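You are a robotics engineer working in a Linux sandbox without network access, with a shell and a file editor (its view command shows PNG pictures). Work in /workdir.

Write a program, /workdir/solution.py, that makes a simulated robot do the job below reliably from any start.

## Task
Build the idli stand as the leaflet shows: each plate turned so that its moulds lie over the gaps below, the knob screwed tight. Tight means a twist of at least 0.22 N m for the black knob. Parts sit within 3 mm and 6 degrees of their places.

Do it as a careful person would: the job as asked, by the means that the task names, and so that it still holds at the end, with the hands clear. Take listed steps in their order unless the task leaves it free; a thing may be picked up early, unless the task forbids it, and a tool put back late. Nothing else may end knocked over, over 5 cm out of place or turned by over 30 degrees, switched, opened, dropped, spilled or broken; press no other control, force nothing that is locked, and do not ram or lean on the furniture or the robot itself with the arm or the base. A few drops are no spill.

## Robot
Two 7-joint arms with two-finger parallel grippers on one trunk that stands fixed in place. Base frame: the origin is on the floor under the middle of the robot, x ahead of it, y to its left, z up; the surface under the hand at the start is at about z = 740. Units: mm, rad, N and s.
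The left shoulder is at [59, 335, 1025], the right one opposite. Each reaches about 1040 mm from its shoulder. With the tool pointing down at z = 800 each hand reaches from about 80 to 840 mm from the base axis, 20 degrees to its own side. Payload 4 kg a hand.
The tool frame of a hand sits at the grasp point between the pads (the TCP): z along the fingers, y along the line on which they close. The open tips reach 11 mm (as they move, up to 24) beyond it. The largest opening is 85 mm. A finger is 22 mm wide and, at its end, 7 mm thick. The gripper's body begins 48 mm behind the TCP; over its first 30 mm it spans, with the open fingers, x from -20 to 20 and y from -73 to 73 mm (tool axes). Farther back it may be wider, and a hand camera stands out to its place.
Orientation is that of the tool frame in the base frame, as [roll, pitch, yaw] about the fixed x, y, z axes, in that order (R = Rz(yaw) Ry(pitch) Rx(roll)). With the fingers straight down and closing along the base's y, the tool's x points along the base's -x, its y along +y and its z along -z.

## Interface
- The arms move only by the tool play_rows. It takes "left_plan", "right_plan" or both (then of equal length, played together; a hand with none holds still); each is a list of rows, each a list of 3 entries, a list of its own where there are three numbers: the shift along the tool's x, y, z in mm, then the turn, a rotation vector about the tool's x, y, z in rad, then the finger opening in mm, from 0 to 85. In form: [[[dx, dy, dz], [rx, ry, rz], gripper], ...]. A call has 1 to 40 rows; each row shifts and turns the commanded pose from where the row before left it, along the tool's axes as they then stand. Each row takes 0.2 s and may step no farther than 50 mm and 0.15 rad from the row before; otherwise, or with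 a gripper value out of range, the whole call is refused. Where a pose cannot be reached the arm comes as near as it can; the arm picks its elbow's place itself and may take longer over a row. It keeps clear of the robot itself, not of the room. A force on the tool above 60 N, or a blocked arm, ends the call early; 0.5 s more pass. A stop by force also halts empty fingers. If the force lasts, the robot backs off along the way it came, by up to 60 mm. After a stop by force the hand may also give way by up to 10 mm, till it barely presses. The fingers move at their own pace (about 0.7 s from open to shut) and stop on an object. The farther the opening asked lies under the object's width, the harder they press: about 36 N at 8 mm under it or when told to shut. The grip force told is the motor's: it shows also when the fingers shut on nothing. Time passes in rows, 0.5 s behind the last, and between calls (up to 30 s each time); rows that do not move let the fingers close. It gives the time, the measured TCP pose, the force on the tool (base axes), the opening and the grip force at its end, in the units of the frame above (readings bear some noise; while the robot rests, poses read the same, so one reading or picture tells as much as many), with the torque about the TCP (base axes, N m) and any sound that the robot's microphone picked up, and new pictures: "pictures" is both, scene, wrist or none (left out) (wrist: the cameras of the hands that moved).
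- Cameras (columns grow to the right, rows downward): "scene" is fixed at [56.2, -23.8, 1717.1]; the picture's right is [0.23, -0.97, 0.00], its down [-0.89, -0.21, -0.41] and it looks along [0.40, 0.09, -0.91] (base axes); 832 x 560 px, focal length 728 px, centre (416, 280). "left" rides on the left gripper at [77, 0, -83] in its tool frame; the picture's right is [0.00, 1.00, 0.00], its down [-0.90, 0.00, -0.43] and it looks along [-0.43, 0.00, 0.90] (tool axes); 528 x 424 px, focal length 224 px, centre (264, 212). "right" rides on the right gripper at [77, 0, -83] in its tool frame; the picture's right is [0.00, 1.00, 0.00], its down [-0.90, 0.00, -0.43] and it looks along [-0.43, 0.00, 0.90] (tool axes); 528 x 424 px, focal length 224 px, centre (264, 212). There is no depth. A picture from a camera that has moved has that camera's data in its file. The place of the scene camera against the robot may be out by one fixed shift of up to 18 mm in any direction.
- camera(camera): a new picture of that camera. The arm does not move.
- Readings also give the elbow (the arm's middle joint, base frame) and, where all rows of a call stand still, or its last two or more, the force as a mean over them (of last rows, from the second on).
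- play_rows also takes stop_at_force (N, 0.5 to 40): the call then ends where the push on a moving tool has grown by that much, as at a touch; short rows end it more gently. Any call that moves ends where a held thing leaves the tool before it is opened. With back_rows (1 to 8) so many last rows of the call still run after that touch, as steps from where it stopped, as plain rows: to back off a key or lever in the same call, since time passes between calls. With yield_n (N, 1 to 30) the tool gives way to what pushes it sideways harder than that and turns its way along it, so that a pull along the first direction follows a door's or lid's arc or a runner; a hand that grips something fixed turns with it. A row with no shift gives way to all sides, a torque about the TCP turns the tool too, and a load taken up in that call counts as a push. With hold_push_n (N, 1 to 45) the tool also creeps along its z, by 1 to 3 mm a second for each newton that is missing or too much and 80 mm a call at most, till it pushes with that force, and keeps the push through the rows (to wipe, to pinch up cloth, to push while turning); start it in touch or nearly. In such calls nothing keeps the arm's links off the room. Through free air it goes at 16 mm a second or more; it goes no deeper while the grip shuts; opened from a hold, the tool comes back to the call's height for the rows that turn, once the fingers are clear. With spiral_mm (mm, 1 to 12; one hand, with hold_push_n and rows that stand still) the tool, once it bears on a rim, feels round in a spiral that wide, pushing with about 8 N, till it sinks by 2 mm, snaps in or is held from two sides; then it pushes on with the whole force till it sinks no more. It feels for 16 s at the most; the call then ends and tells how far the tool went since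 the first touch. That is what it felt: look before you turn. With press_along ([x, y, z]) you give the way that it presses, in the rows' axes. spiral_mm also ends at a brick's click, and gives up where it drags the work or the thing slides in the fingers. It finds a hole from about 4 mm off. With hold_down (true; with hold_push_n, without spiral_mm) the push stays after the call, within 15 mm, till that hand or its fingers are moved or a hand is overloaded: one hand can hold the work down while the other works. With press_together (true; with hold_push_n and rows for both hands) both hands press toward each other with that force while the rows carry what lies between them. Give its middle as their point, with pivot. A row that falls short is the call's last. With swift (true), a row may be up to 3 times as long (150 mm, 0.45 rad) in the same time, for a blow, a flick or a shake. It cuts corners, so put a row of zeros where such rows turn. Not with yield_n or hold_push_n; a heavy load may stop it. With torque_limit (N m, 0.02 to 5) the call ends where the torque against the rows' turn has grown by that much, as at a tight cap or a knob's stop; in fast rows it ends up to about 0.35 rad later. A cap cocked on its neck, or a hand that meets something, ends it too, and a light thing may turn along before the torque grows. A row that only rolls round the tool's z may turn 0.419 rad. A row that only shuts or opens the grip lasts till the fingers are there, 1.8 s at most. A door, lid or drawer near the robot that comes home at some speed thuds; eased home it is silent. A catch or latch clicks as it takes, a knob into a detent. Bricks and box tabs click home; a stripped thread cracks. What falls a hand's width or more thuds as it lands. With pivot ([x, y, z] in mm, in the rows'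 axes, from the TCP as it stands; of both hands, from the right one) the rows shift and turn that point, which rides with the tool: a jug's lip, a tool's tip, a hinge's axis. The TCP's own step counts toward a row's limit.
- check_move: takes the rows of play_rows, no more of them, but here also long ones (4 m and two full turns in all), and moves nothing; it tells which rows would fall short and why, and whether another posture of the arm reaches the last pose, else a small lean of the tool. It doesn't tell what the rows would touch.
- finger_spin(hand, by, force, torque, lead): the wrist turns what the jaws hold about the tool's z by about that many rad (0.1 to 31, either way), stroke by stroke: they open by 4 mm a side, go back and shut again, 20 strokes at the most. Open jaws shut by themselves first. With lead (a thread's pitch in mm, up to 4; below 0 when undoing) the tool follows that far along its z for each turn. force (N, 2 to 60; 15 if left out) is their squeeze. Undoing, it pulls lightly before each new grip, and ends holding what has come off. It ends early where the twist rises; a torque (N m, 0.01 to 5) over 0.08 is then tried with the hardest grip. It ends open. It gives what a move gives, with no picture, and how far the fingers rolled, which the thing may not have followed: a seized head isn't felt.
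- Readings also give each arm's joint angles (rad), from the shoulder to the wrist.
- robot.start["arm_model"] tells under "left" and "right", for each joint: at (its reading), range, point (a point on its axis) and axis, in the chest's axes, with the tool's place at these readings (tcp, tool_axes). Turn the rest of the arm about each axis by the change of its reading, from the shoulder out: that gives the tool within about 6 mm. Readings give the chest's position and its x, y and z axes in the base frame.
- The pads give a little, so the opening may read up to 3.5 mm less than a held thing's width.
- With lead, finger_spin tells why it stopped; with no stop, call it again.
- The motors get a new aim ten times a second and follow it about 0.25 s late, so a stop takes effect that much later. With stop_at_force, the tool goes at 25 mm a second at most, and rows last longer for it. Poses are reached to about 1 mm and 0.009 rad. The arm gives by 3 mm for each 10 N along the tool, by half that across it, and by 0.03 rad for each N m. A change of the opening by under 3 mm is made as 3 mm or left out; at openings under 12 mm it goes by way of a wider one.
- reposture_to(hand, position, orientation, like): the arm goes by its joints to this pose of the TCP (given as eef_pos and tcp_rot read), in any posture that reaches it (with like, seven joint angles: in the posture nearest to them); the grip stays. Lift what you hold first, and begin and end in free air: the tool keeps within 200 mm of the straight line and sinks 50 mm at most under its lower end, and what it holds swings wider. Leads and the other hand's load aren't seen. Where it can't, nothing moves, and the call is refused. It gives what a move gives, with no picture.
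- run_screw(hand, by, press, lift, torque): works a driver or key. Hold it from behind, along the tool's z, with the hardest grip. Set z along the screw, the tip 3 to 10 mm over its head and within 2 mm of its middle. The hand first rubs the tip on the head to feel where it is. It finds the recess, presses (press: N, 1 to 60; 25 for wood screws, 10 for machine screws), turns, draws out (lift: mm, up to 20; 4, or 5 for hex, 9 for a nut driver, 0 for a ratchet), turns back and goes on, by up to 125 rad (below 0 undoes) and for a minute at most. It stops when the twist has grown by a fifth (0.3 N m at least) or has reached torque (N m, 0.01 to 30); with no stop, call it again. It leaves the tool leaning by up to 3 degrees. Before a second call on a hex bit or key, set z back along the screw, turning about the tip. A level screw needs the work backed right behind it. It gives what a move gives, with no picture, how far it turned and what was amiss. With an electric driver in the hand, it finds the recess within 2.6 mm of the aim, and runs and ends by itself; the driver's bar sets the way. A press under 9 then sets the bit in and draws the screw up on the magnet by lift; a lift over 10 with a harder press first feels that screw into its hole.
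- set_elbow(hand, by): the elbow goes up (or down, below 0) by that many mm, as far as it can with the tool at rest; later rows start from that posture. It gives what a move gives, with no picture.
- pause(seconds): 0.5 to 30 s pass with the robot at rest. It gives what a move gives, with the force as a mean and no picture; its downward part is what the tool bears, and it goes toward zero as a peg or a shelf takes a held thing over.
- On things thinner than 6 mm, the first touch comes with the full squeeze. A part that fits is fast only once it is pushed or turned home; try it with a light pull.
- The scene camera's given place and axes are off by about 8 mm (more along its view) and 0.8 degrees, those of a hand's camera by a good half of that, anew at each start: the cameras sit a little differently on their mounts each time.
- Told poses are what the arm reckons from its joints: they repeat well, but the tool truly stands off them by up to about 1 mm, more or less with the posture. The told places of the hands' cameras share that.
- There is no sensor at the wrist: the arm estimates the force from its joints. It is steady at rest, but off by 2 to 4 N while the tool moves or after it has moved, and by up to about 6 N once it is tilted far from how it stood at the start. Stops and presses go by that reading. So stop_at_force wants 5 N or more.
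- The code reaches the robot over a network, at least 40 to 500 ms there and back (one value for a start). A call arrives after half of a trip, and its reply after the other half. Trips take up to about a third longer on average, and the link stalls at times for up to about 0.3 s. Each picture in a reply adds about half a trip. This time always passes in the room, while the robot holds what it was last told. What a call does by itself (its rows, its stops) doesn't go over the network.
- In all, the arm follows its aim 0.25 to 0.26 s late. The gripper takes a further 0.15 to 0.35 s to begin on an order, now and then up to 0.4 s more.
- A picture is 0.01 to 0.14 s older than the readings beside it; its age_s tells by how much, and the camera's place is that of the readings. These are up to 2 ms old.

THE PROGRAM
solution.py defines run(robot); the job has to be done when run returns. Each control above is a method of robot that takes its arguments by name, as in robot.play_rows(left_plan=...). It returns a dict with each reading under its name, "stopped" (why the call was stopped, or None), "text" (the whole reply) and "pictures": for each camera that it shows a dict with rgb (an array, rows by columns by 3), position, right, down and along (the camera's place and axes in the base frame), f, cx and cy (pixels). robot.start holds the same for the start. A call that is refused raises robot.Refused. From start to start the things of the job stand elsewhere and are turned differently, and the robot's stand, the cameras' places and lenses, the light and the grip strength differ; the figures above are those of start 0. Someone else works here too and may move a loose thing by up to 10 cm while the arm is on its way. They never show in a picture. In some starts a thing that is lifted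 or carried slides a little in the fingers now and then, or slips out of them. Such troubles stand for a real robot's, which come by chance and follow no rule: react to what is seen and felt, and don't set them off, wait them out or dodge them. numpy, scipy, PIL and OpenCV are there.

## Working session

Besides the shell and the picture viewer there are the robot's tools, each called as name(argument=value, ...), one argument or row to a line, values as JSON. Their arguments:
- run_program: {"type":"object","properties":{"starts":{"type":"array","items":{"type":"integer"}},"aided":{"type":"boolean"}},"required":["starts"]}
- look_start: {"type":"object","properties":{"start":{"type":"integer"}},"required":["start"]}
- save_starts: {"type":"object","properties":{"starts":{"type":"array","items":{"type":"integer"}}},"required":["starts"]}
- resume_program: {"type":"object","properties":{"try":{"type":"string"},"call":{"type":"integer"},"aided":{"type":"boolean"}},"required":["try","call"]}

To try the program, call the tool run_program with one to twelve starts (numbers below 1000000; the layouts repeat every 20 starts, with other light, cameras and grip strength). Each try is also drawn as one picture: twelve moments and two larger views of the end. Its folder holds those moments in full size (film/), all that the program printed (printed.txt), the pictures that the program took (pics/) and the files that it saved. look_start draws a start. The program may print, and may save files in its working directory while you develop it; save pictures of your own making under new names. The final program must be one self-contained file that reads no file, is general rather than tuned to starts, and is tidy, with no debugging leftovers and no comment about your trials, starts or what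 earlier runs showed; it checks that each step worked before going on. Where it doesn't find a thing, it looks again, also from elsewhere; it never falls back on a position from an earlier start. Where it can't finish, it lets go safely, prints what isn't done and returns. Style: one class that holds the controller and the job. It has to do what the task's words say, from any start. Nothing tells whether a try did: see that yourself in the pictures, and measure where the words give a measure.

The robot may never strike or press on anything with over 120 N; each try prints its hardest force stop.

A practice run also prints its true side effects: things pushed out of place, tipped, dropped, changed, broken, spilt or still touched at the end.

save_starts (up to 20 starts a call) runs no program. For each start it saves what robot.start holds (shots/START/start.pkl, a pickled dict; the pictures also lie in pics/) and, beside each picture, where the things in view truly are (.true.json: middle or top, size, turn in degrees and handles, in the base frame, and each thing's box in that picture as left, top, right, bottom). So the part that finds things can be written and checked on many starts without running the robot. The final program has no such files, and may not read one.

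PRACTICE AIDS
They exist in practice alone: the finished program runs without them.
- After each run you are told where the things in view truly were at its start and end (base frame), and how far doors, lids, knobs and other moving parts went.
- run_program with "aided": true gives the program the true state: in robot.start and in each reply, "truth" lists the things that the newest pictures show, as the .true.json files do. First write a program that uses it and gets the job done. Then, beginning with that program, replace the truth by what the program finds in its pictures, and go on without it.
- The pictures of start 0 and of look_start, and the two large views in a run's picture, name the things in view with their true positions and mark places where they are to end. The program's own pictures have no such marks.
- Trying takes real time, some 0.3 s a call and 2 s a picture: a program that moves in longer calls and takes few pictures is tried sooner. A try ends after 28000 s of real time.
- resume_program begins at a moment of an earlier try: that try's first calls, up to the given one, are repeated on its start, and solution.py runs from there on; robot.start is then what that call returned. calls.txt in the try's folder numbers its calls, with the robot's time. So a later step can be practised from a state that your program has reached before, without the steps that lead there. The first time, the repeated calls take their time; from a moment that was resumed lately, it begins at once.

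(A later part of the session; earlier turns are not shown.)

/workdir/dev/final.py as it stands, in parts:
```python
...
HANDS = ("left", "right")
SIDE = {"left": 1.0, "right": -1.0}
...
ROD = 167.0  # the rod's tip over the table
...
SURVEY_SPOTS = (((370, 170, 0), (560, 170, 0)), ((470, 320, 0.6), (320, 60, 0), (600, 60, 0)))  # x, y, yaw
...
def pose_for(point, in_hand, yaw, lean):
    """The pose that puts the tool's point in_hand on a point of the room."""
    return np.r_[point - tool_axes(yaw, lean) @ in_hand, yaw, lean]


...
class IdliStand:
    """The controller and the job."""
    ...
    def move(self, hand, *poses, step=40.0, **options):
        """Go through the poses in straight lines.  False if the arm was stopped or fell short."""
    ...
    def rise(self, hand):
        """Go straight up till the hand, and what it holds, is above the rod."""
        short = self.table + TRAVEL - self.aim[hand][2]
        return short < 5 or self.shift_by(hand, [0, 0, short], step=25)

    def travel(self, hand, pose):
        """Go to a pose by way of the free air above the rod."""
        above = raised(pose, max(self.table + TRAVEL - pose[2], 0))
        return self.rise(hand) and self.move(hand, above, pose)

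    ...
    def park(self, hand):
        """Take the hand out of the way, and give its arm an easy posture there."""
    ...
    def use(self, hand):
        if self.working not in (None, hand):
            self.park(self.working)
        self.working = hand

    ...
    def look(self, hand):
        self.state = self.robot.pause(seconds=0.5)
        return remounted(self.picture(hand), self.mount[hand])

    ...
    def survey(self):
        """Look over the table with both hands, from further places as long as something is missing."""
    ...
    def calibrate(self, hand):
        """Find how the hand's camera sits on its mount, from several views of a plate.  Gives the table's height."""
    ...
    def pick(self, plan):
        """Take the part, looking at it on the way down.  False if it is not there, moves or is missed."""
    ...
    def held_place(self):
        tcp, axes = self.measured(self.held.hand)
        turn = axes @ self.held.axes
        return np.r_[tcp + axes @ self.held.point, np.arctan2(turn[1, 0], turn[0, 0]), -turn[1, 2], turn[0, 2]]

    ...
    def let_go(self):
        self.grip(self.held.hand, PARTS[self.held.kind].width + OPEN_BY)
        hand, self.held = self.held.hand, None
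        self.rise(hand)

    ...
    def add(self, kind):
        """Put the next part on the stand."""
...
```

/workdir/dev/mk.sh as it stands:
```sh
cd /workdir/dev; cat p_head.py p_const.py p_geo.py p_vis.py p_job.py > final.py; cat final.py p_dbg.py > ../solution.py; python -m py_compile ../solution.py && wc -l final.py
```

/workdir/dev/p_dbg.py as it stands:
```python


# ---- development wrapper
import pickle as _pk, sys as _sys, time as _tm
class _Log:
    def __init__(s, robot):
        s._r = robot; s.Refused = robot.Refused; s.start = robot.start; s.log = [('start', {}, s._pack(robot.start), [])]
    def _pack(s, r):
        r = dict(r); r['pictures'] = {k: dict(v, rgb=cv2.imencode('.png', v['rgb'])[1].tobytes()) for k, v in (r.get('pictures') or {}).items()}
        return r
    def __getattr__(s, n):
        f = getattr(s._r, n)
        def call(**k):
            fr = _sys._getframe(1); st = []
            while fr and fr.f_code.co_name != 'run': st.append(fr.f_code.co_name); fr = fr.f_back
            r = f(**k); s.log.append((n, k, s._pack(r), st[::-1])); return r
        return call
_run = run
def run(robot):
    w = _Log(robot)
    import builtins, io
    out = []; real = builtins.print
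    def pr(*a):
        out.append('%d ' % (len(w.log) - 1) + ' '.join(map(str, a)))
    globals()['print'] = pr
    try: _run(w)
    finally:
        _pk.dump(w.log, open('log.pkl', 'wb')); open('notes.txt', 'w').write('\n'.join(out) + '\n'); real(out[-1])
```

View /workdir/dev/o.png

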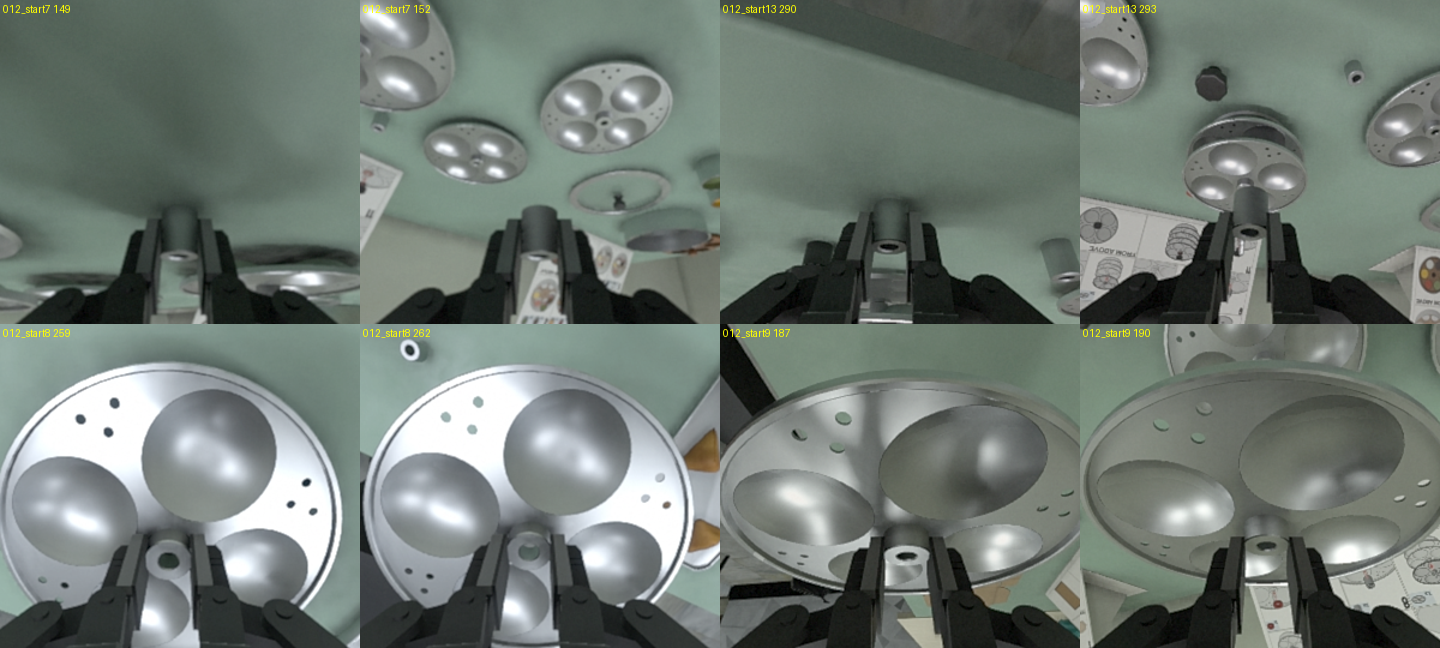

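```bash
cd /workdir/dev; cat > x_drop.py <<'E'

# ---- practice harness: lets parts fall on their way to see how they land
def _build(self):
    rng = np.random.default_rng(int(abs(self.state['left_eef_pos'][0]) * 10))
    for hand in HANDS: self.park(hand)
    self.survey()
    self.table = np.mean([self.calibrate(hand) for hand in HANDS[::-1]])
    self.survey()
    n = int(rng.integers(0, 3))
    for _ in range(2 * n + 1):
        self.add(self.to_do[0])
    for kind in ['knob', 'washer'] + ['sleeve'] * (3 - n) + ['plate']:
        plan = self.plan(kind, self.loose[kind], [(np.r_[self.top[:2], self.table + ROD], None)])
        if plan is None or not self.pick(plan): continue
        self.rise(plan.hand)
        a = self.aim[plan.hand]; b = pose_for(np.r_[self.top[:2], self.table + ROD + 25], self.held.point, plan.end, plan.lean)
        share = rng.uniform(0.45, 0.9) if kind == 'plate' else rng.uniform(0, 0.8)
        self.move(plan.hand, a + share * (b - a))
        at = self.held_place()[:3]
        self.let_go(); self.robot.pause(seconds=2)
        self.look(plan.hand)
        print('drop', kind, n, at.round(), self.top[:2].round())
    for spots in SURVEY_SPOTS:
        for hand in HANDS:
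            self.use(hand); self.opening[hand] = 85.0
            for x, y, yaw in spots:
                self.travel(hand, np.array([x, SIDE[hand] * y, self.table + 310, SIDE[hand] * yaw, 0])); self.look(hand)
    print('mounts', {h: m.tolist() for h, m in self.mount.items()}, self.table)
IdliStand.build = _build
E
sh mk.sh; cat final.py x_drop.py p_dbg.py > ../solution.py
```

```text
953 final.py
```

run_program(
  starts=[0,2,4,5,6],
  aided=true,
)

```text
start 0: the program ran to its end; ended at 469 s after 339 calls; force stops 0; side effects: none; picture: runs/013_start0/film.png
truly, at the start (base frame, mm): idli stand foot middle [509.0, -12.0, 823.0], turned -93.0 degrees; spacer sleeve middle [341.0, -10.0, 751.0], turned 113.0 degrees; idli plate middle [333.0, 221.0, 752.0], turned 105.0 degrees; spacer sleeve middle [354.0, 79.0, 751.0], turned 94.0 degrees; idli plate middle [316.0, -232.0, 752.0], turned -91.0 degrees; spacer sleeve middle [410.0, 94.0, 751.0], turned -153.0 degrees; idli plate middle [550.0, 231.0, 752.0], turned 74.0 degrees; spacer sleeve middle [243.0, 7.0, 751.0], turned -111.0 degrees; idli plate middle [532.0, -213.0, 752.0], turned 132.0 degrees; red washer middle [386.0, 7.0, 742.0], turned -23.0 degrees; black knob middle [362.0, -89.0, 755.0], turned 169.0 degrees; chilli chutney middle [480.0, -431.0, 757.0], turned -65.0 degrees; samosa middle [400.0, -430.0, 757.0], turned 21.0 degrees; leaflet middle [787.0, 8.0, 873.0], turned -96.0 degrees; steel tray middle [395.0, -470.0, 745.0], turned 90.0 degrees; samosa middle [315.0, -431.0, 757.0], turned 7.0 degrees
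truly, at the end (base frame, mm): idli stand foot middle [506.0, -11.0, 823.0], turned -93.0 degrees; spacer sleeve middle [506.0, -11.0, 832.0], turned 116.0 degrees; idli plate middle [409.0, 98.0, 761.0], turned 92.0 degrees; idli plate middle [316.0, -232.0, 752.0], turned -91.0 degrees; idli plate middle [507.0, -11.0, 774.0], turned 40.0 degrees; spacer sleeve middle [268.0, 4.0, 751.0], turned -149.0 degrees; idli plate middle [506.0, -12.0, 809.0], turned 171.0 degrees; red washer middle [460.0, -5.0, 799.0], turned 149.0 degrees; black knob middle [397.0, -72.0, 755.0], turned 178.0 degrees; samosa middle [391.0, -510.0, 757.0], turned -166.0 degrees; fennel cup middle [290.0, 490.0, 761.0], turned 170.0 degrees; samosa middle [305.0, -510.0, 757.0], turned -180.0 degrees; samosa middle [400.0, -430.0, 757.0], turned 21.0 degrees; samosa middle [315.0, -431.0, 757.0], turned 7.0 degrees; steel tray middle [395.0, -470.0, 745.0], turned 90.0 degrees; turmeric cup middle [298.0, 582.0, 761.0], turned 130.0 degrees
337 The idli stand is built and its knob is tight.

start 2: the program ran to its end; ended at 383 s after 266 calls; force stops 0; side effects: none; picture: runs/013_start2/film.png
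truly, at the start (base frame, mm): idli stand foot middle [508.0, -45.0, 823.0], turned 90.0 degrees; spacer sleeve middle [312.0, -34.0, 751.0], turned -82.0 degrees; idli plate middle [383.0, 199.0, 752.0], turned -166.0 degrees; spacer sleeve middle [404.0, -117.0, 751.0], turned -31.0 degrees; idli plate middle [370.0, -251.0, 752.0], turned 93.0 degrees; spacer sleeve middle [514.0, 62.0, 751.0], turned 71.0 degrees; idli plate middle [598.0, 236.0, 752.0], turned 90.0 degrees; spacer sleeve middle [275.0, -81.0, 751.0], turned 160.0 degrees; idli plate middle [588.0, -276.0, 752.0], turned 122.0 degrees; red washer middle [455.0, 69.0, 742.0], turned 121.0 degrees; black knob middle [570.0, 78.0, 755.0], turned 143.0 degrees; chilli chutney middle [530.0, -481.0, 757.0], turned -65.0 degrees; samosa middle [450.0, -480.0, 757.0], turned 21.0 degrees; samosa middle [365.0, -481.0, 757.0], turned 7.0 degrees; steel tray middle [445.0, -520.0, 745.0], turned 90.0 degrees; mint chutney middle [530.0, -559.0, 757.0], turned -90.0 degrees
truly, at the end (base frame, mm): idli stand foot middle [596.0, -32.0, 823.0], turned 90.0 degrees; spacer sleeve middle [198.0, 67.0, 57.0], turned 118.0 degrees; idli plate middle [383.0, 199.0, 752.0], turned -166.0 degrees; spacer sleeve middle [482.0, -82.0, 751.0], turned -74.0 degrees; idli plate middle [370.0, -251.0, 752.0], turned 93.0 degrees; spacer sleeve middle [596.0, -32.0, 763.0], turned 54.0 degrees; idli plate middle [598.0, 236.0, 752.0], turned 90.0 degrees; spacer sleeve middle [515.0, -67.0, 748.0], turned 103.0 degrees; idli plate middle [581.0, -152.0, 752.0], turned 109.0 degrees; red washer middle [532.0, 24.0, 742.0], turned 143.0 degrees; black knob middle [581.0, 40.0, 758.0], turned -177.0 degrees; fennel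 cup middle [340.0, 440.0, 761.0], turned 170.0 degrees; turmeric cup middle [348.0, 532.0, 761.0], turned 130.0 degrees; samosa middle [365.0, -481.0, 757.0], turned 7.0 degrees; samosa middle [355.0, -560.0, 757.0], turned -180.0 degrees; samosa middle [450.0, -480.0, 757.0], turned 21.0 degrees
264 The idli stand is built and its knob is tight.

start 4: the program ran to its end; ended at 505 s after 355 calls; force stops 0; side effects: none; picture: runs/013_start4/film.png
truly, at the start (base frame, mm): idli stand foot middle [441.0, 17.0, 823.0], turned 88.0 degrees; spacer sleeve middle [294.0, 43.0, 751.0], turned 48.0 degrees; idli plate middle [319.0, 229.0, 752.0], turned -2.0 degrees; spacer sleeve middle [582.0, -17.0, 751.0], turned -72.0 degrees; idli plate middle [344.0, -213.0, 752.0], turned 164.0 degrees; spacer sleeve middle [336.0, 115.0, 751.0], turned 171.0 degrees; idli plate middle [530.0, 207.0, 752.0], turned 84.0 degrees; spacer sleeve middle [384.0, 110.0, 751.0], turned 104.0 degrees; idli plate middle [540.0, -186.0, 752.0], turned 138.0 degrees; red washer middle [239.0, 36.0, 742.0], turned -161.0 degrees; black knob middle [315.0, -43.0, 755.0], turned -66.0 degrees; leaflet middle [778.0, -57.0, 873.0], turned -91.0 degrees; chilli chutney middle [480.0, -431.0, 757.0], turned -65.0 degrees; samosa middle [400.0, -430.0, 757.0], turned 21.0 degrees; steel tray middle [395.0, -470.0, 745.0], turned 90.0 degrees; samosa middle [315.0, -431.0, 757.0], turned 7.0 degrees
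truly, at the end (base frame, mm): idli stand foot middle [438.0, 24.0, 823.0], turned 88.0 degrees; idli plate middle [402.0, 117.0, 793.0], turned 8.0 degrees; idli plate middle [439.0, 23.0, 809.0], turned -150.0 degrees; spacer sleeve middle [438.0, 24.0, 833.0], turned 158.0 degrees; idli plate middle [530.0, 207.0, 752.0], turned 84.0 degrees; idli plate middle [438.0, 24.0, 774.0], turned 168.0 degrees; red washer middle [325.0, 29.0, 742.0], turned -146.0 degrees; black knob middle [395.0, 2.0, 814.0], turned -111.0 degrees; fennel cup middle [290.0, 490.0, 761.0], turned 170.0 degrees; samosa middle [391.0, -510.0, 757.0], turned -166.0 degrees; samosa middle [400.0, -430.0, 757.0], turned 21.0 degrees; samosa middle [305.0, -510.0, 757.0], turned -180.0 degrees; samosa middle [315.0, -431.0, 757.0], turned 7.0 degrees; steel tray middle [395.0, -470.0, 745.0], turned 90.0 degrees; mint chutney middle [480.0, -509.0, 757.0], turned -90.0 degrees; chilli chutney middle [480.0, -431.0, 757.0], turned -65.0 degrees
353 The idli stand is built and its knob is tight.

start 5: the program ran to its end; ended at 357 s after 254 calls; force stops 0; side effects: none; picture: runs/013_start5/film.png
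truly, at the start (base frame, mm): idli stand foot middle [557.0, 25.0, 823.0], turned -170.0 degrees; spacer sleeve middle [251.0, 29.0, 751.0], turned 50.0 degrees; idli plate middle [333.0, 205.0, 752.0], turned 115.0 degrees; spacer sleeve middle [278.0, -26.0, 751.0], turned -4.0 degrees; idli plate middle [357.0, -192.0, 752.0], turned 147.0 degrees; spacer sleeve middle [449.0, 27.0, 751.0], turned -78.0 degrees; idli plate middle [556.0, 211.0, 752.0], turned 75.0 degrees; spacer sleeve middle [403.0, -6.0, 751.0], turned -58.0 degrees; idli plate middle [540.0, -231.0, 752.0], turned 121.0 degrees; red washer middle [330.0, 47.0, 742.0], turned 101.0 degrees; black knob middle [323.0, -25.0, 755.0], turned -171.0 degrees; spice tin lid middle [465.0, 490.0, 756.0], turned 90.0 degrees; chilli chutney middle [480.0, -431.0, 757.0], turned -65.0 degrees; leaflet middle [783.0, 26.0, 873.0], turned -86.0 degrees; samosa middle [400.0, -430.0, 757.0], turned 21.0 degrees; fennel cup middle [290.0, 490.0, 761.0], turned 170.0 degrees
truly, at the end (base frame, mm): idli stand foot middle [557.0, 26.0, 823.0], turned -170.0 degrees; spacer sleeve middle [251.0, 29.0, 751.0], turned 50.0 degrees; idli plate middle [333.0, 205.0, 752.0], turned 115.0 degrees; spacer sleeve middle [375.0, -89.0, 751.0], turned 123.0 degrees; idli plate middle [357.0, -192.0, 752.0], turned 147.0 degrees; spacer sleeve middle [556.0, 26.0, 763.0], turned -59.0 degrees; idli plate middle [559.0, 120.0, 756.0], turned 74.0 degrees; spacer sleeve middle [406.0, -6.0, 751.0], turned -40.0 degrees; idli plate middle [540.0, -231.0, 752.0], turned 121.0 degrees; red washer middle [480.0, 33.0, 742.0], turned 126.0 degrees; black knob middle [343.0, -10.0, 755.0], turned 151.0 degrees; fennel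 cup middle [290.0, 490.0, 761.0], turned 170.0 degrees; samosa middle [391.0, -510.0, 757.0], turned -166.0 degrees; samosa middle [305.0, -510.0, 757.0], turned -180.0 degrees; samosa middle [400.0, -430.0, 757.0], turned 21.0 degrees; samosa middle [315.0, -431.0, 757.0], turned 7.0 degrees
252 The idli stand is built and its knob is tight.

start 6: the program ran to its end; ended at 436 s after 266 calls; force stops 0; side effects: idli spacer0 on the floor; picture: runs/013_start6/film.png
truly, at the start (base frame, mm): idli stand foot middle [537.0, 108.0, 823.0], turned 178.0 degrees; spacer sleeve middle [321.0, 120.0, 751.0], turned 163.0 degrees; idli plate middle [340.0, 300.0, 752.0], turned 110.0 degrees; spacer sleeve middle [430.0, 28.0, 751.0], turned 63.0 degrees; idli plate middle [339.0, -111.0, 752.0], turned 154.0 degrees; spacer sleeve middle [223.0, 104.0, 751.0], turned 54.0 degrees; idli plate middle [556.0, 292.0, 752.0], turned 74.0 degrees; spacer sleeve middle [369.0, 141.0, 751.0], turned 175.0 degrees; idli plate middle [540.0, -146.0, 752.0], turned 116.0 degrees; red washer middle [375.0, 33.0, 742.0], turned -56.0 degrees; black knob middle [295.0, 69.0, 755.0], turned -154.0 degrees; chilli chutney middle [480.0, -331.0, 757.0], turned -65.0 degrees; samosa middle [400.0, -330.0, 757.0], turned 21.0 degrees; leaflet middle [793.0, 121.0, 873.0], turned -83.0 degrees; samosa middle [315.0, -331.0, 757.0], turned 7.0 degrees; steel tray middle [395.0, -370.0, 745.0], turned 90.0 degrees
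truly, at the end (base frame, mm): idli stand foot middle [535.0, 110.0, 823.0], turned 179.0 degrees; idli plate middle [340.0, 300.0, 752.0], turned 110.0 degrees; spacer sleeve middle [535.0, 110.0, 763.0], turned 78.0 degrees; idli plate middle [339.0, -111.0, 752.0], turned 154.0 degrees; spacer sleeve middle [399.0, 75.0, 751.0], turned 84.0 degrees; idli plate middle [575.0, 276.0, 752.0], turned -94.0 degrees; spacer sleeve middle [412.0, 51.0, 756.0], turned -157.0 degrees; idli plate middle [540.0, -146.0, 752.0], turned 116.0 degrees; red washer middle [419.0, 47.0, 742.0], turned -13.0 degrees; black knob middle [373.0, 81.0, 755.0], turned -159.0 degrees; samosa middle [391.0, -410.0, 757.0], turned -166.0 degrees; samosa middle [305.0, -410.0, 757.0], turned -180.0 degrees; fennel cup middle [290.0, 590.0, 761.0], turned 170.0 degrees; mint chutney middle [480.0, -409.0, 757.0], turned -90.0 degrees; steel tray middle [395.0, -370.0, 745.0], turned 90.0 degrees; samosa middle [400.0, -330.0, 757.0], turned 21.0 degrees
264 The idli stand is built and its knob is tight.
```

```bash
cd /workdir/dev; ls; cat mk.sh; cat p_head.py p_const.py p_geo.py
```

```text
M0.pkl
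a.py
a.txt
b.py
c1.py
c2.py
c3.py
c4.py
c5.py
c6.py
d1.py
d2.py
e0.npy
final.py
g1.py
g2.py
g3.py
kin.py
lg.py
lib0.py
m.py
m0.npy
mk.sh
nt.py
o.png
o1.png
o2.png
p_const.py
p_dbg.py
p_geo.py
p_head.py
p_job.py
p_motion.py
p_vis.py
sc0.png
sc1.png
sc2.png
sc3.png
sc4.png
sim.py
sl.py
t1.py
t2.py
t3.py
tr.py
u.py
v.py
x_drop.py
cd /workdir/dev; cat p_head.py p_const.py p_geo.py p_vis.py p_job.py > final.py; cat final.py p_dbg.py > ../solution.py; python -m py_compile ../solution.py && wc -l final.py
"""Build the idli stand: four times a spacer sleeve and a plate, then the washer and the knob.

Lengths are in mm, angles in rad.  A hand pose is [x, y, z, yaw, lean]: the TCP, the turn about the
vertical, and how far the hand leans over to its camera's side.  Parts that go far down the rod are
held with a leaning hand, so that the rod passes beside the palm and nothing has to be let fall.
"""
from types import SimpleNamespace

import cv2
import numpy as np
from scipy import ndimage
from scipy.optimize import least_squares
from scipy.spatial.transform import Rotation

HANDS = ("left", "right")
SIDE = {"left": 1.0, "right": -1.0}

STEPS = ("sleeve", "plate") * 4 + ("washer", "knob")
ROD = 167.0  # the rod's tip over the table
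STACK = 143.0  # the uppermost plate's rim over the table
THREAD = 7.0  # how far the knob stands over its seat when its thread begins to bite
FREE_TURNS = 4.5  # the knob runs at least so far before it meets its seat
TIGHT = 0.4  # the twist, in N m, at which tightening ends
STROKES = ((0.0, np.pi), (-0.3, np.pi / 2), (-0.5, np.pi / 2))  # the hand's lean and turn at the knob
TRIES = 8

TRAVEL = 232.0  # the TCP's height over the table on the way from place to place
OPEN_BY = 16.0
PARKED = np.array([360.0, 480.0, 1080.0, 1.2, 0.0])  # this and the yaws below: for the left hand
LEANS = (0.0, 0.35, 0.5, 0.61)
GRASP_YAWS = np.arange(-1.0, 2.7, 0.26)
PLACE_YAWS = np.array([0.0, 0.6, 1.2, 1.8])
SURVEY_SPOTS = (((370, 170, 0), (560, 170, 0)), ((470, 320, 0.6), (320, 60, 0), (600, 60, 0)))  # x, y, yaw
CALIBRATION_VIEWS = ((0.7, 0.0, 190), (0.6, -0.15, 110), (1.3, 0.45, 110), (2.0, 0.5, 130), (2.7, 0.05, 100),
                     (1.6, 0.25, 180))  # yaw, lean, height
PECKS = 18  # places tried round the rod, in a spiral, where a part does not slide on

# ---------------------------------------------------------------------------------- hand and arm

PAD_HALF = 11.0
EASY_POSTURE = np.array([-0.14, 0.52, -0.75, 1.39, 0.35, 1.37, 2.53])


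def wrap(angle, period=2 * np.pi):
    return (angle + period / 2) % period - period / 2


def heading(angle):
    return np.stack([np.cos(angle), np.sin(angle), np.zeros_like(angle)], -1)


def tool_axes(yaw, lean):
    """The tool's axes, as columns, for one or many poses."""
    yaw, lean = np.broadcast_arrays(np.asarray(yaw, float), np.asarray(lean, float))
    ahead, up = heading(yaw), np.array([0.0, 0.0, 1.0])
    cos, sin = np.cos(lean)[..., None], np.sin(lean)[..., None]
    return np.stack([-ahead * cos - up * sin, heading(yaw + np.pi / 2), ahead * sin - up * cos], -1)


def tip_reach(opening):
    """How far the fingertips stand beyond the TCP; they swing on links 57 mm long."""
    return np.sqrt(57.0 ** 2 - (opening / 2 - 5.5) ** 2) - 32.5


def pose_for(point, in_hand, yaw, lean):
    """The pose that puts the tool's point in_hand on a point of the room."""
    return np.r_[point - tool_axes(yaw, lean) @ in_hand, yaw, lean]


def raised(pose, by):
    return pose + np.array([0, 0, by, 0, 0])


def hand_boxes(opening):
    """Boxes round the hand, as lowest and highest corner in the tool frame."""
    tip, inner = tip_reach(opening), opening / 2
    boxes = [[(-20, -45, -104), (20, 45, -48)], [(-38, -40, -140), (38, 40, -104)],
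             [(-48, -48, -330), (48, 48, -140)], [(40, -46, -200), (82, 46, -135)],
             [(-55, -20, -120), (-27, 20, -82)], [(60, -16, -118), (99, 16, -79)]]
    for half, outer, back, front in ((PAD_HALF, inner + 13, tip - 40, tip),
                                     (19, inner + 26, tip - 52, tip - 36), (19, 72, -83, tip - 52)):
        boxes += [[(-half, inner, back), (half, outer, front)], [(-half, -outer, back), (half, -inner, front)]]
    return np.array(boxes, float)


def clearance(pose, opening, points):
    """The least distance from the hand to any of the points, up to 30."""
    local = (points - pose[:3]) @ tool_axes(pose[3], pose[4])
    local = local[(np.abs(local - [22, 0, -150]) < [107, 102, 210]).all(1), None]
    boxes = hand_boxes(opening)
    outside = np.maximum(np.maximum(boxes[:, 0] - local, local - boxes[:, 1]), 0)
    return np.sqrt((outside ** 2).sum(-1).min(initial=900))


def ring(centre, radius, count):
    return np.asarray(centre, float) + radius * heading(np.arange(count) * 2 * np.pi / count)


def column(xy, radius, bottom, top):
    """Points all over the side of an upright cylinder."""
    count = int(np.clip(radius, 8, 64))
    return np.vstack([ring([xy[0], xy[1], z], radius, count) for z in np.arange(top, bottom - 1e-6, -8.0)])


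def arm_chain(model, angles):
    """For rows of joint angles: the TCP, the tool's axes, and each joint's place and axis."""
    turn, shift = np.tile(np.eye(3), (len(angles), 1, 1)), np.zeros((len(angles), 3))
    places, axes = [], []
    for point, axis, change in zip(model.point, model.axis, (angles - model.at).T):
        places.append(turn @ point + shift)
        axes.append(turn @ axis)
        cross = np.cross(np.eye(3), axis)
        turn = turn @ (np.eye(3) + np.sin(change)[:, None, None] * cross
                       + (1 - np.cos(change))[:, None, None] * (cross @ cross))
        shift = places[-1] - turn @ point
    return turn @ model.tcp + shift, turn @ model.tool, np.stack(places, 1), np.stack(axes, 1)


def arm_follow(model, angles, paths, other_arm):
    """Follow many paths of poses as the arm would, with the least joint motion.

    Returns the last joint angles and each path's strain: 0 is easy, 1 or more is not to be tried.
    """
    angles = np.tile(angles, (len(paths), 1))
    strain = np.zeros(len(paths))
    for start, end in zip(paths.swapaxes(0, 1)[:-1], paths.swapaxes(0, 1)[1:]):
        steps = int(np.abs((end - start) / [30, 30, 30, 0.12, 0.08]).max()) + 1
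        for share in np.linspace(0, 1, steps + 1)[1:]:
            pose = start + share * (end - start)
            goal = tool_axes(pose[:, 3], pose[:, 4])
            for _ in range(3):
                tcp, tool, places, axes = arm_chain(model, angles)
                miss = np.c_[(pose[:, :3] - tcp) / 300, np.cross(tool, goal, axis=1).sum(2) / 2]
                jac = np.concatenate([np.cross(axes, tcp[:, None] - places) / 300, axes], 2)
                gram = jac.swapaxes(1, 2) @ jac
                angles = angles + (jac @ np.linalg.solve(gram + 1e-4 * np.eye(6), miss[..., None]))[..., 0]
            room = np.minimum(angles - model.range[:, 0], model.range[:, 1] - angles).min(1)
            agility = np.sqrt(np.abs(np.linalg.eigvalsh(gram)[:, 0]))
            apart = np.linalg.norm(arm_points(tcp, places)[:, :, None] - other_arm, axis=-1).min((1, 2))
            strain = np.max([strain, (0.45 - room) / 0.38, (0.3 - agility) / 0.26, (240 - apart) / 90,
                             (1200 - places[:, 3, 2]) / 180, np.linalg.norm(miss, axis=1) / 0.02], axis=0)
    return angles, strain


def arm_points(tcp, places):
    """Points along the arm from the shoulder to the TCP."""
    joints = np.stack([places[:, 1], places[:, 3], places[:, 5], tcp], 1)
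    return np.concatenate([joints[:, :-1] * (1 - s) + joints[:, 1:] * s for s in (0.25, 0.5, 0.75, 1)], 1)
```

```bash
cd /workdir/dev; cat p_vis.py
```

```text
# ----------------------------------------------------------------------------------------- parts

LIGHT, TINT = 0, 1
NEAR, ALL, FAR = -1, 0, 1


def arc(radius, height, channel, sign, count, side=ALL, centre=(0, 0, 0), lobe=0.0):
    """A level circle on a part, as rows: point, outward way, channel, sign of the outward slope, side."""
    angles = np.arange(count) * 2 * np.pi / count
    points = centre + heading(angles) * (radius + lobe * np.cos(8 * angles))[:, None] + [0, 0, height]
    return np.c_[points, heading(angles), np.tile([channel, sign, side], (count, 1))]


def plate_outline():
    quarters = np.arange(4) * np.pi / 2
    moulds = [arc(28.2, 14.3, LIGHT, 0, 40, centre=45.8 * heading(turn)) for turn in quarters]
    holes = [arc(2.0, 14.3, LIGHT, 0, 8, centre=radius * heading(turn + np.pi / 4 + aside))
             for turn in quarters for radius, aside in ((59.8, 0), (68.8, -0.11), (68.8, 0.11))]
    return np.vstack([arc(79.5, 17.5, TINT, -1, 120), *moulds, *holes])


# radius and height; top: the level of the face seen from above; period: the turn that leaves it alike;
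# width: where it is gripped; tips: the fingertips' height in that grip; under: the level that it rests
# on when on the rod.
PARTS = {
    "foot": SimpleNamespace(radius=60, height=12, top=5, period=0, outline=arc(60, 5, TINT, -1, 120)),
    "sleeve": SimpleNamespace(radius=9, height=22, top=22, period=0, width=18, tips=4, under=0,
                              outline=np.vstack([arc(4.7, 22, LIGHT, 1, 32), arc(9, 22, TINT, -1, 32)])),
    "plate": SimpleNamespace(radius=80, height=24.6, top=17, period=np.pi / 2, width=22, tips=14.0,
                             under=12.4, outline=plate_outline()),
    "washer": SimpleNamespace(radius=13, height=5, top=4, period=0, width=26, tips=-1.5, under=0,
                              outline=np.vstack([arc(13, 5, TINT, -1, 48, FAR), arc(13, 0, TINT, -1, 48, NEAR),
                                                 arc(5.2, 5, TINT, 1, 24)])),
    "knob": SimpleNamespace(radius=17, height=31, top=28, period=np.pi / 4, width=34, tips=12, under=0,
                            outline=np.vstack([arc(16.2, 30, LIGHT, 1, 64, FAR, lobe=0.8),
                                               arc(16.2, 17, LIGHT, 1, 64, NEAR, lobe=0.8)])),
}

# ---------------------------------------------------------------------------------------- vision

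FINGER_ROW = 248
MAP_STEP = 1.5
MAP = np.stack(np.meshgrid(np.arange(130, 900, MAP_STEP), np.arange(-600, 600, MAP_STEP), indexing="ij"), -1)
RESTING = (5, 5, 0, 0.2, 0, 0)
LEVEL = (5, 5, 2, 0.2, 0, 0)
LOOSE = (5, 5, 5, 0.2, 0.1, 0.1)


def make_view(picture):
    """A picture with its camera and with the slopes of its brightness and of its tint."""
    rgb = picture["rgb"].astype(np.float32)
    light = cv2.GaussianBlur(rgb @ np.float32([0.5, 0.35, 0.15]), (0, 0), 0.7) / 3.0
    tint = cv2.GaussianBlur(rgb @ np.float32([0.7, -1.0, 0.3]), (0, 0), 1.2)
    return SimpleNamespace(rgb=rgb, slopes=np.dstack([*np.gradient(light)[::-1], *np.gradient(tint)[::-1]]),
                           position=np.array(picture["position"], float), f=picture["f"],
                           axes=np.column_stack([picture["right"], picture["down"], picture["along"]]),
                           centre=np.array([picture["cx"], picture["cy"]]) - 0.5)


def remounted(view, mount):
    """The view with its camera shifted and turned by the mount's error."""
    return SimpleNamespace(**{**vars(view), "position": view.position + view.axes @ mount[:3],
                              "axes": view.axes @ Rotation.from_rotvec(mount[3:]).as_matrix()})


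def project(view, points):
    local = (points - view.position) @ view.axes
    return view.centre + view.f * local[..., :2] / np.maximum(local[..., 2:], 1.0)


def sample(image, pixels, outside=0.0):
    return cv2.remap(image, pixels.astype(np.float32), None, cv2.INTER_CUBIC, borderValue=outside)


def placed(points, place):
    """Points of a part in the room.  Its place is [x, y, z of its underside, yaw, tilt about x, about y]."""
    turn = Rotation.from_rotvec([place[4], place[5], 0]) * Rotation.from_rotvec([0, 0, place[3]])
    return points @ turn.as_matrix().T + place[:3]


def outline_in(view, kind, place):
    """The rows of a part's outline that a view should show, and their outward ways in the picture."""
    rows = PARTS[kind].outline
    points = placed(rows[:, :3], place)
    outward = placed(rows[:, :3] + rows[:, 3:6], place) - points
    pixels = project(view, points)
    along = project(view, points + np.cross([0, 0, 0.1], outward)) - pixels
    ways = along[:, ::-1] * [-1, 1] / np.maximum(np.linalg.norm(along, axis=1, keepdims=True), 1e-9)
    shown = ((rows[:, 8] * (outward * (points - view.position))[:, :2].sum(1) >= 0)
             & (np.abs(pixels - view.centre) < view.centre - 3).all(1))
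    return rows[shown], ways[shown]


def edge_slopes(view, rows, ways, pixels):
    """The slope across the outline, and the whole slope, at several pixels for each of its rows."""
    slopes = sample(view.slopes, pixels)
    slopes = np.where(rows[:, 6:7] == LIGHT, slopes[..., :2], slopes[..., 2:])
    across = (slopes * ways).sum(-1)
    return np.where(rows[:, 7] == 0, np.abs(across), across * rows[:, 7]), np.linalg.norm(slopes, axis=-1)


def outline_match(view, kind, place, shifts=np.zeros((1, 3))):
    """How well the picture's edges follow the outline, up to 1, for each shift of the place."""
    rows, ways = outline_in(view, kind, place)
    if len(rows) < len(PARTS[kind].outline) / 4:
        return np.zeros(len(shifts))
    across, whole = edge_slopes(view, rows, ways, project(view, placed(rows[:, :3], place) + shifts[:, None]))
    agreed = across * np.abs(across) / (whole ** 2 + 1)
    return np.where(rows[:, 7] == 0, 1.5 * agreed - 0.5 * whole ** 2 / (whole ** 2 + 1), agreed).mean(1)


def nearest_edges(view, kind, place, reach):
    """For the outline's points: the strongest edge across it within so many pixels."""
    rows, ways = outline_in(view, kind, place)
    steps = np.linspace(-reach, reach, 41)
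    pixels = project(view, placed(rows[:, :3], place)) + steps[:, None, None] * ways
    across, whole = edge_slopes(view, rows, ways, pixels)
    best = across.argmax(0), np.arange(len(rows))
    good = (best[0] % 40 > 0) & (across[best] > np.maximum(0.7, 0.8 * whole[best]))
    return rows[good, :3], ways[good], pixels[best][good]


def edge_misses(view, edges, place):
    points, ways, pixels = edges
    return ((project(view, placed(points, place)) - pixels) * ways).sum(1)


def refine(views, kind, place, slack):
    """Fit a place to the edges near its outline; slack tells how far each of its six values may give."""
    start, moves = place, np.diag(slack)[np.asarray(slack) > 0]
    step = np.zeros(len(moves))
    for pixels in (2.5, 2.0, 1.5):
        edges = [nearest_edges(view, kind, place, pixels) for view in views]
        step = least_squares(lambda x: np.concatenate([0.4 * x] + [edge_misses(view, found, start + x @ moves)
                                                                   for view, found in zip(views, edges)]),
                             step, loss="soft_l1", f_scale=0.3).x
        place = start + step @ moves
    return place


def locate(view, kind, guess, reach, slack=RESTING, sure=0.4):
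    """Look for a part's outline within reach of a guessed place.  Gives its place, or None."""
    part, place = PARTS[kind], np.array(guess, float)
    for span in (reach, 3.0):
        steps = np.linspace(-span, span, 2 * int(min(span / 0.75, 40)) + 1)
        shifts = np.stack(np.meshgrid(steps, steps, 0), -1).reshape(-1, 3)
        place[:3] += shifts[outline_match(view, kind, place, shifts).argmax()]
        if part.period:
            turned = place + np.outer(np.linspace(-0.5, 0.5, 61) * part.period, np.eye(6)[3])
            place = max(turned, key=lambda option: outline_match(view, kind, option)[0])
    if outline_match(view, kind, place)[0] <= 0:
        return None
    place = refine([view], kind, place, slack)
    return place if outline_match(view, kind, place)[0] >= sure else None


def fit_mount(views, places):
    """The mount's error and the plate's place that explain several views of one plate, and the pixel error."""
    edges = [nearest_edges(view, "plate", near, 1.5) for view, near in zip(views, places)]
    x = np.r_[np.zeros(6), places[0][:4]]

    def misses(x):
        seen = [edge_misses(remounted(view, x[:6]), found, np.r_[x[6:], 0, 0]) for view, found in zip(views, edges)]
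        return np.concatenate([*seen, x[:6] * [0.1, 0.1, 0.1, 50, 50, 50]])

    fit = least_squares(misses, x, x_scale="jac", loss="soft_l1", f_scale=0.3)
    return fit.x[:6], np.r_[fit.x[6:], 0, 0], np.median(np.abs(fit.fun))


def from_above(view, level):
    """The view laid onto the map at a height: how unlike the green table it is, its log brightness, where it holds."""
    logs = np.log(cv2.GaussianBlur(view.rgb, (0, 0), 0.6) + 8)
    green = logs @ np.float32([-0.7, 1.0, -0.3])
    foreign = (np.percentile(green[:FINGER_ROW], 65) - green) / 0.14
    pixels = project(view, np.dstack([MAP, np.full(MAP.shape[:2], level)]))
    shown = (pixels > 1).all(-1) & (pixels < [green.shape[1] - 2, FINGER_ROW]).all(-1)
    return sample(foreign, pixels), sample(logs[..., 1], pixels), shown


def ring_mean(image, inner, outer):
    steps = np.arange(-(outer // MAP_STEP), outer // MAP_STEP + 1) * MAP_STEP
    radius = np.hypot(*np.meshgrid(steps, steps))
    kernel = ((radius >= inner) & (radius <= outer)).astype(np.float32)
    return cv2.filter2D(image.astype(np.float32), -1, kernel / kernel.sum())


def likeness(view, kind, table):
    """A map of how much each spot looks like such a part lying on the table, up to 1."""
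    part = PARTS[kind]
    foreign, light, shown = from_above(view, table + part.top)
    red, radius = foreign > 2.5, part.radius
    solid = np.clip(foreign, 0, 1) * (red == (kind == "washer"))
    around = radius + 4, radius + 11
    score = (np.minimum(ring_mean(solid, radius * 0.5, radius * 0.7), ring_mean(solid, radius * 0.72, radius * 0.93))
             - ring_mean(np.clip(2 * foreign - 0.3, 0, 1), *around))
    if kind == "sleeve":
        score = np.minimum(score + 0.2, 2.5 * (ring_mean(light, 5.5, 8) - ring_mean(light, 0, 2.5)))
    if kind == "knob":
        score = np.minimum(score, 4 * (ring_mean(light, *around) - ring_mean(light, 0, radius)))
    return score * (ring_mean(shown, *around) > 0.9)


def find_parts(views, kind, table):
    """The places of all parts of a kind that the views show on the table, the likeliest first."""
    scores = np.array([likeness(view, kind, table) for view in views])
    best, found = scores.max(0), []
    while best.max() > 0.45:
        spot = np.unravel_index(best.argmax(), best.shape)
        best[np.linalg.norm(MAP - MAP[spot], axis=-1) < 1.9 * PARTS[kind].radius] = 0
        guess = np.r_[MAP[spot], table, 0, 0, 0]
        place = locate(views[scores[:, spot[0], spot[1]].argmax()], kind, guess, 5)
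        if place is not None:
            found.append(place)
    return found


def map_table(views, table, known):
    """How far each spot is from all that is not bare table, and points on the things that are not known.

    These are taken to rise steeply from their edges, as a leaflet does.
    """
    maps = [from_above(view, table + 10) for view in views]
    bare = np.any([shown & (cv2.blur(foreign, (3, 3)) < 0.4) for foreign, _, shown in maps], axis=0)
    other = np.maximum.accumulate(bare, axis=0) & ~bare
    for place, radius in known:
        other &= np.linalg.norm(MAP - place[:2], axis=-1) > radius + 25
    inside = MAP_STEP * ndimage.distance_transform_edt(ndimage.binary_opening(other, iterations=2))
    tops = np.dstack([MAP, table + np.minimum(45 + 2.7 * inside, 270)])
    return MAP_STEP * ndimage.distance_transform_edt(bare), tops[::8, ::8][inside[::8, ::8] > 0]
```

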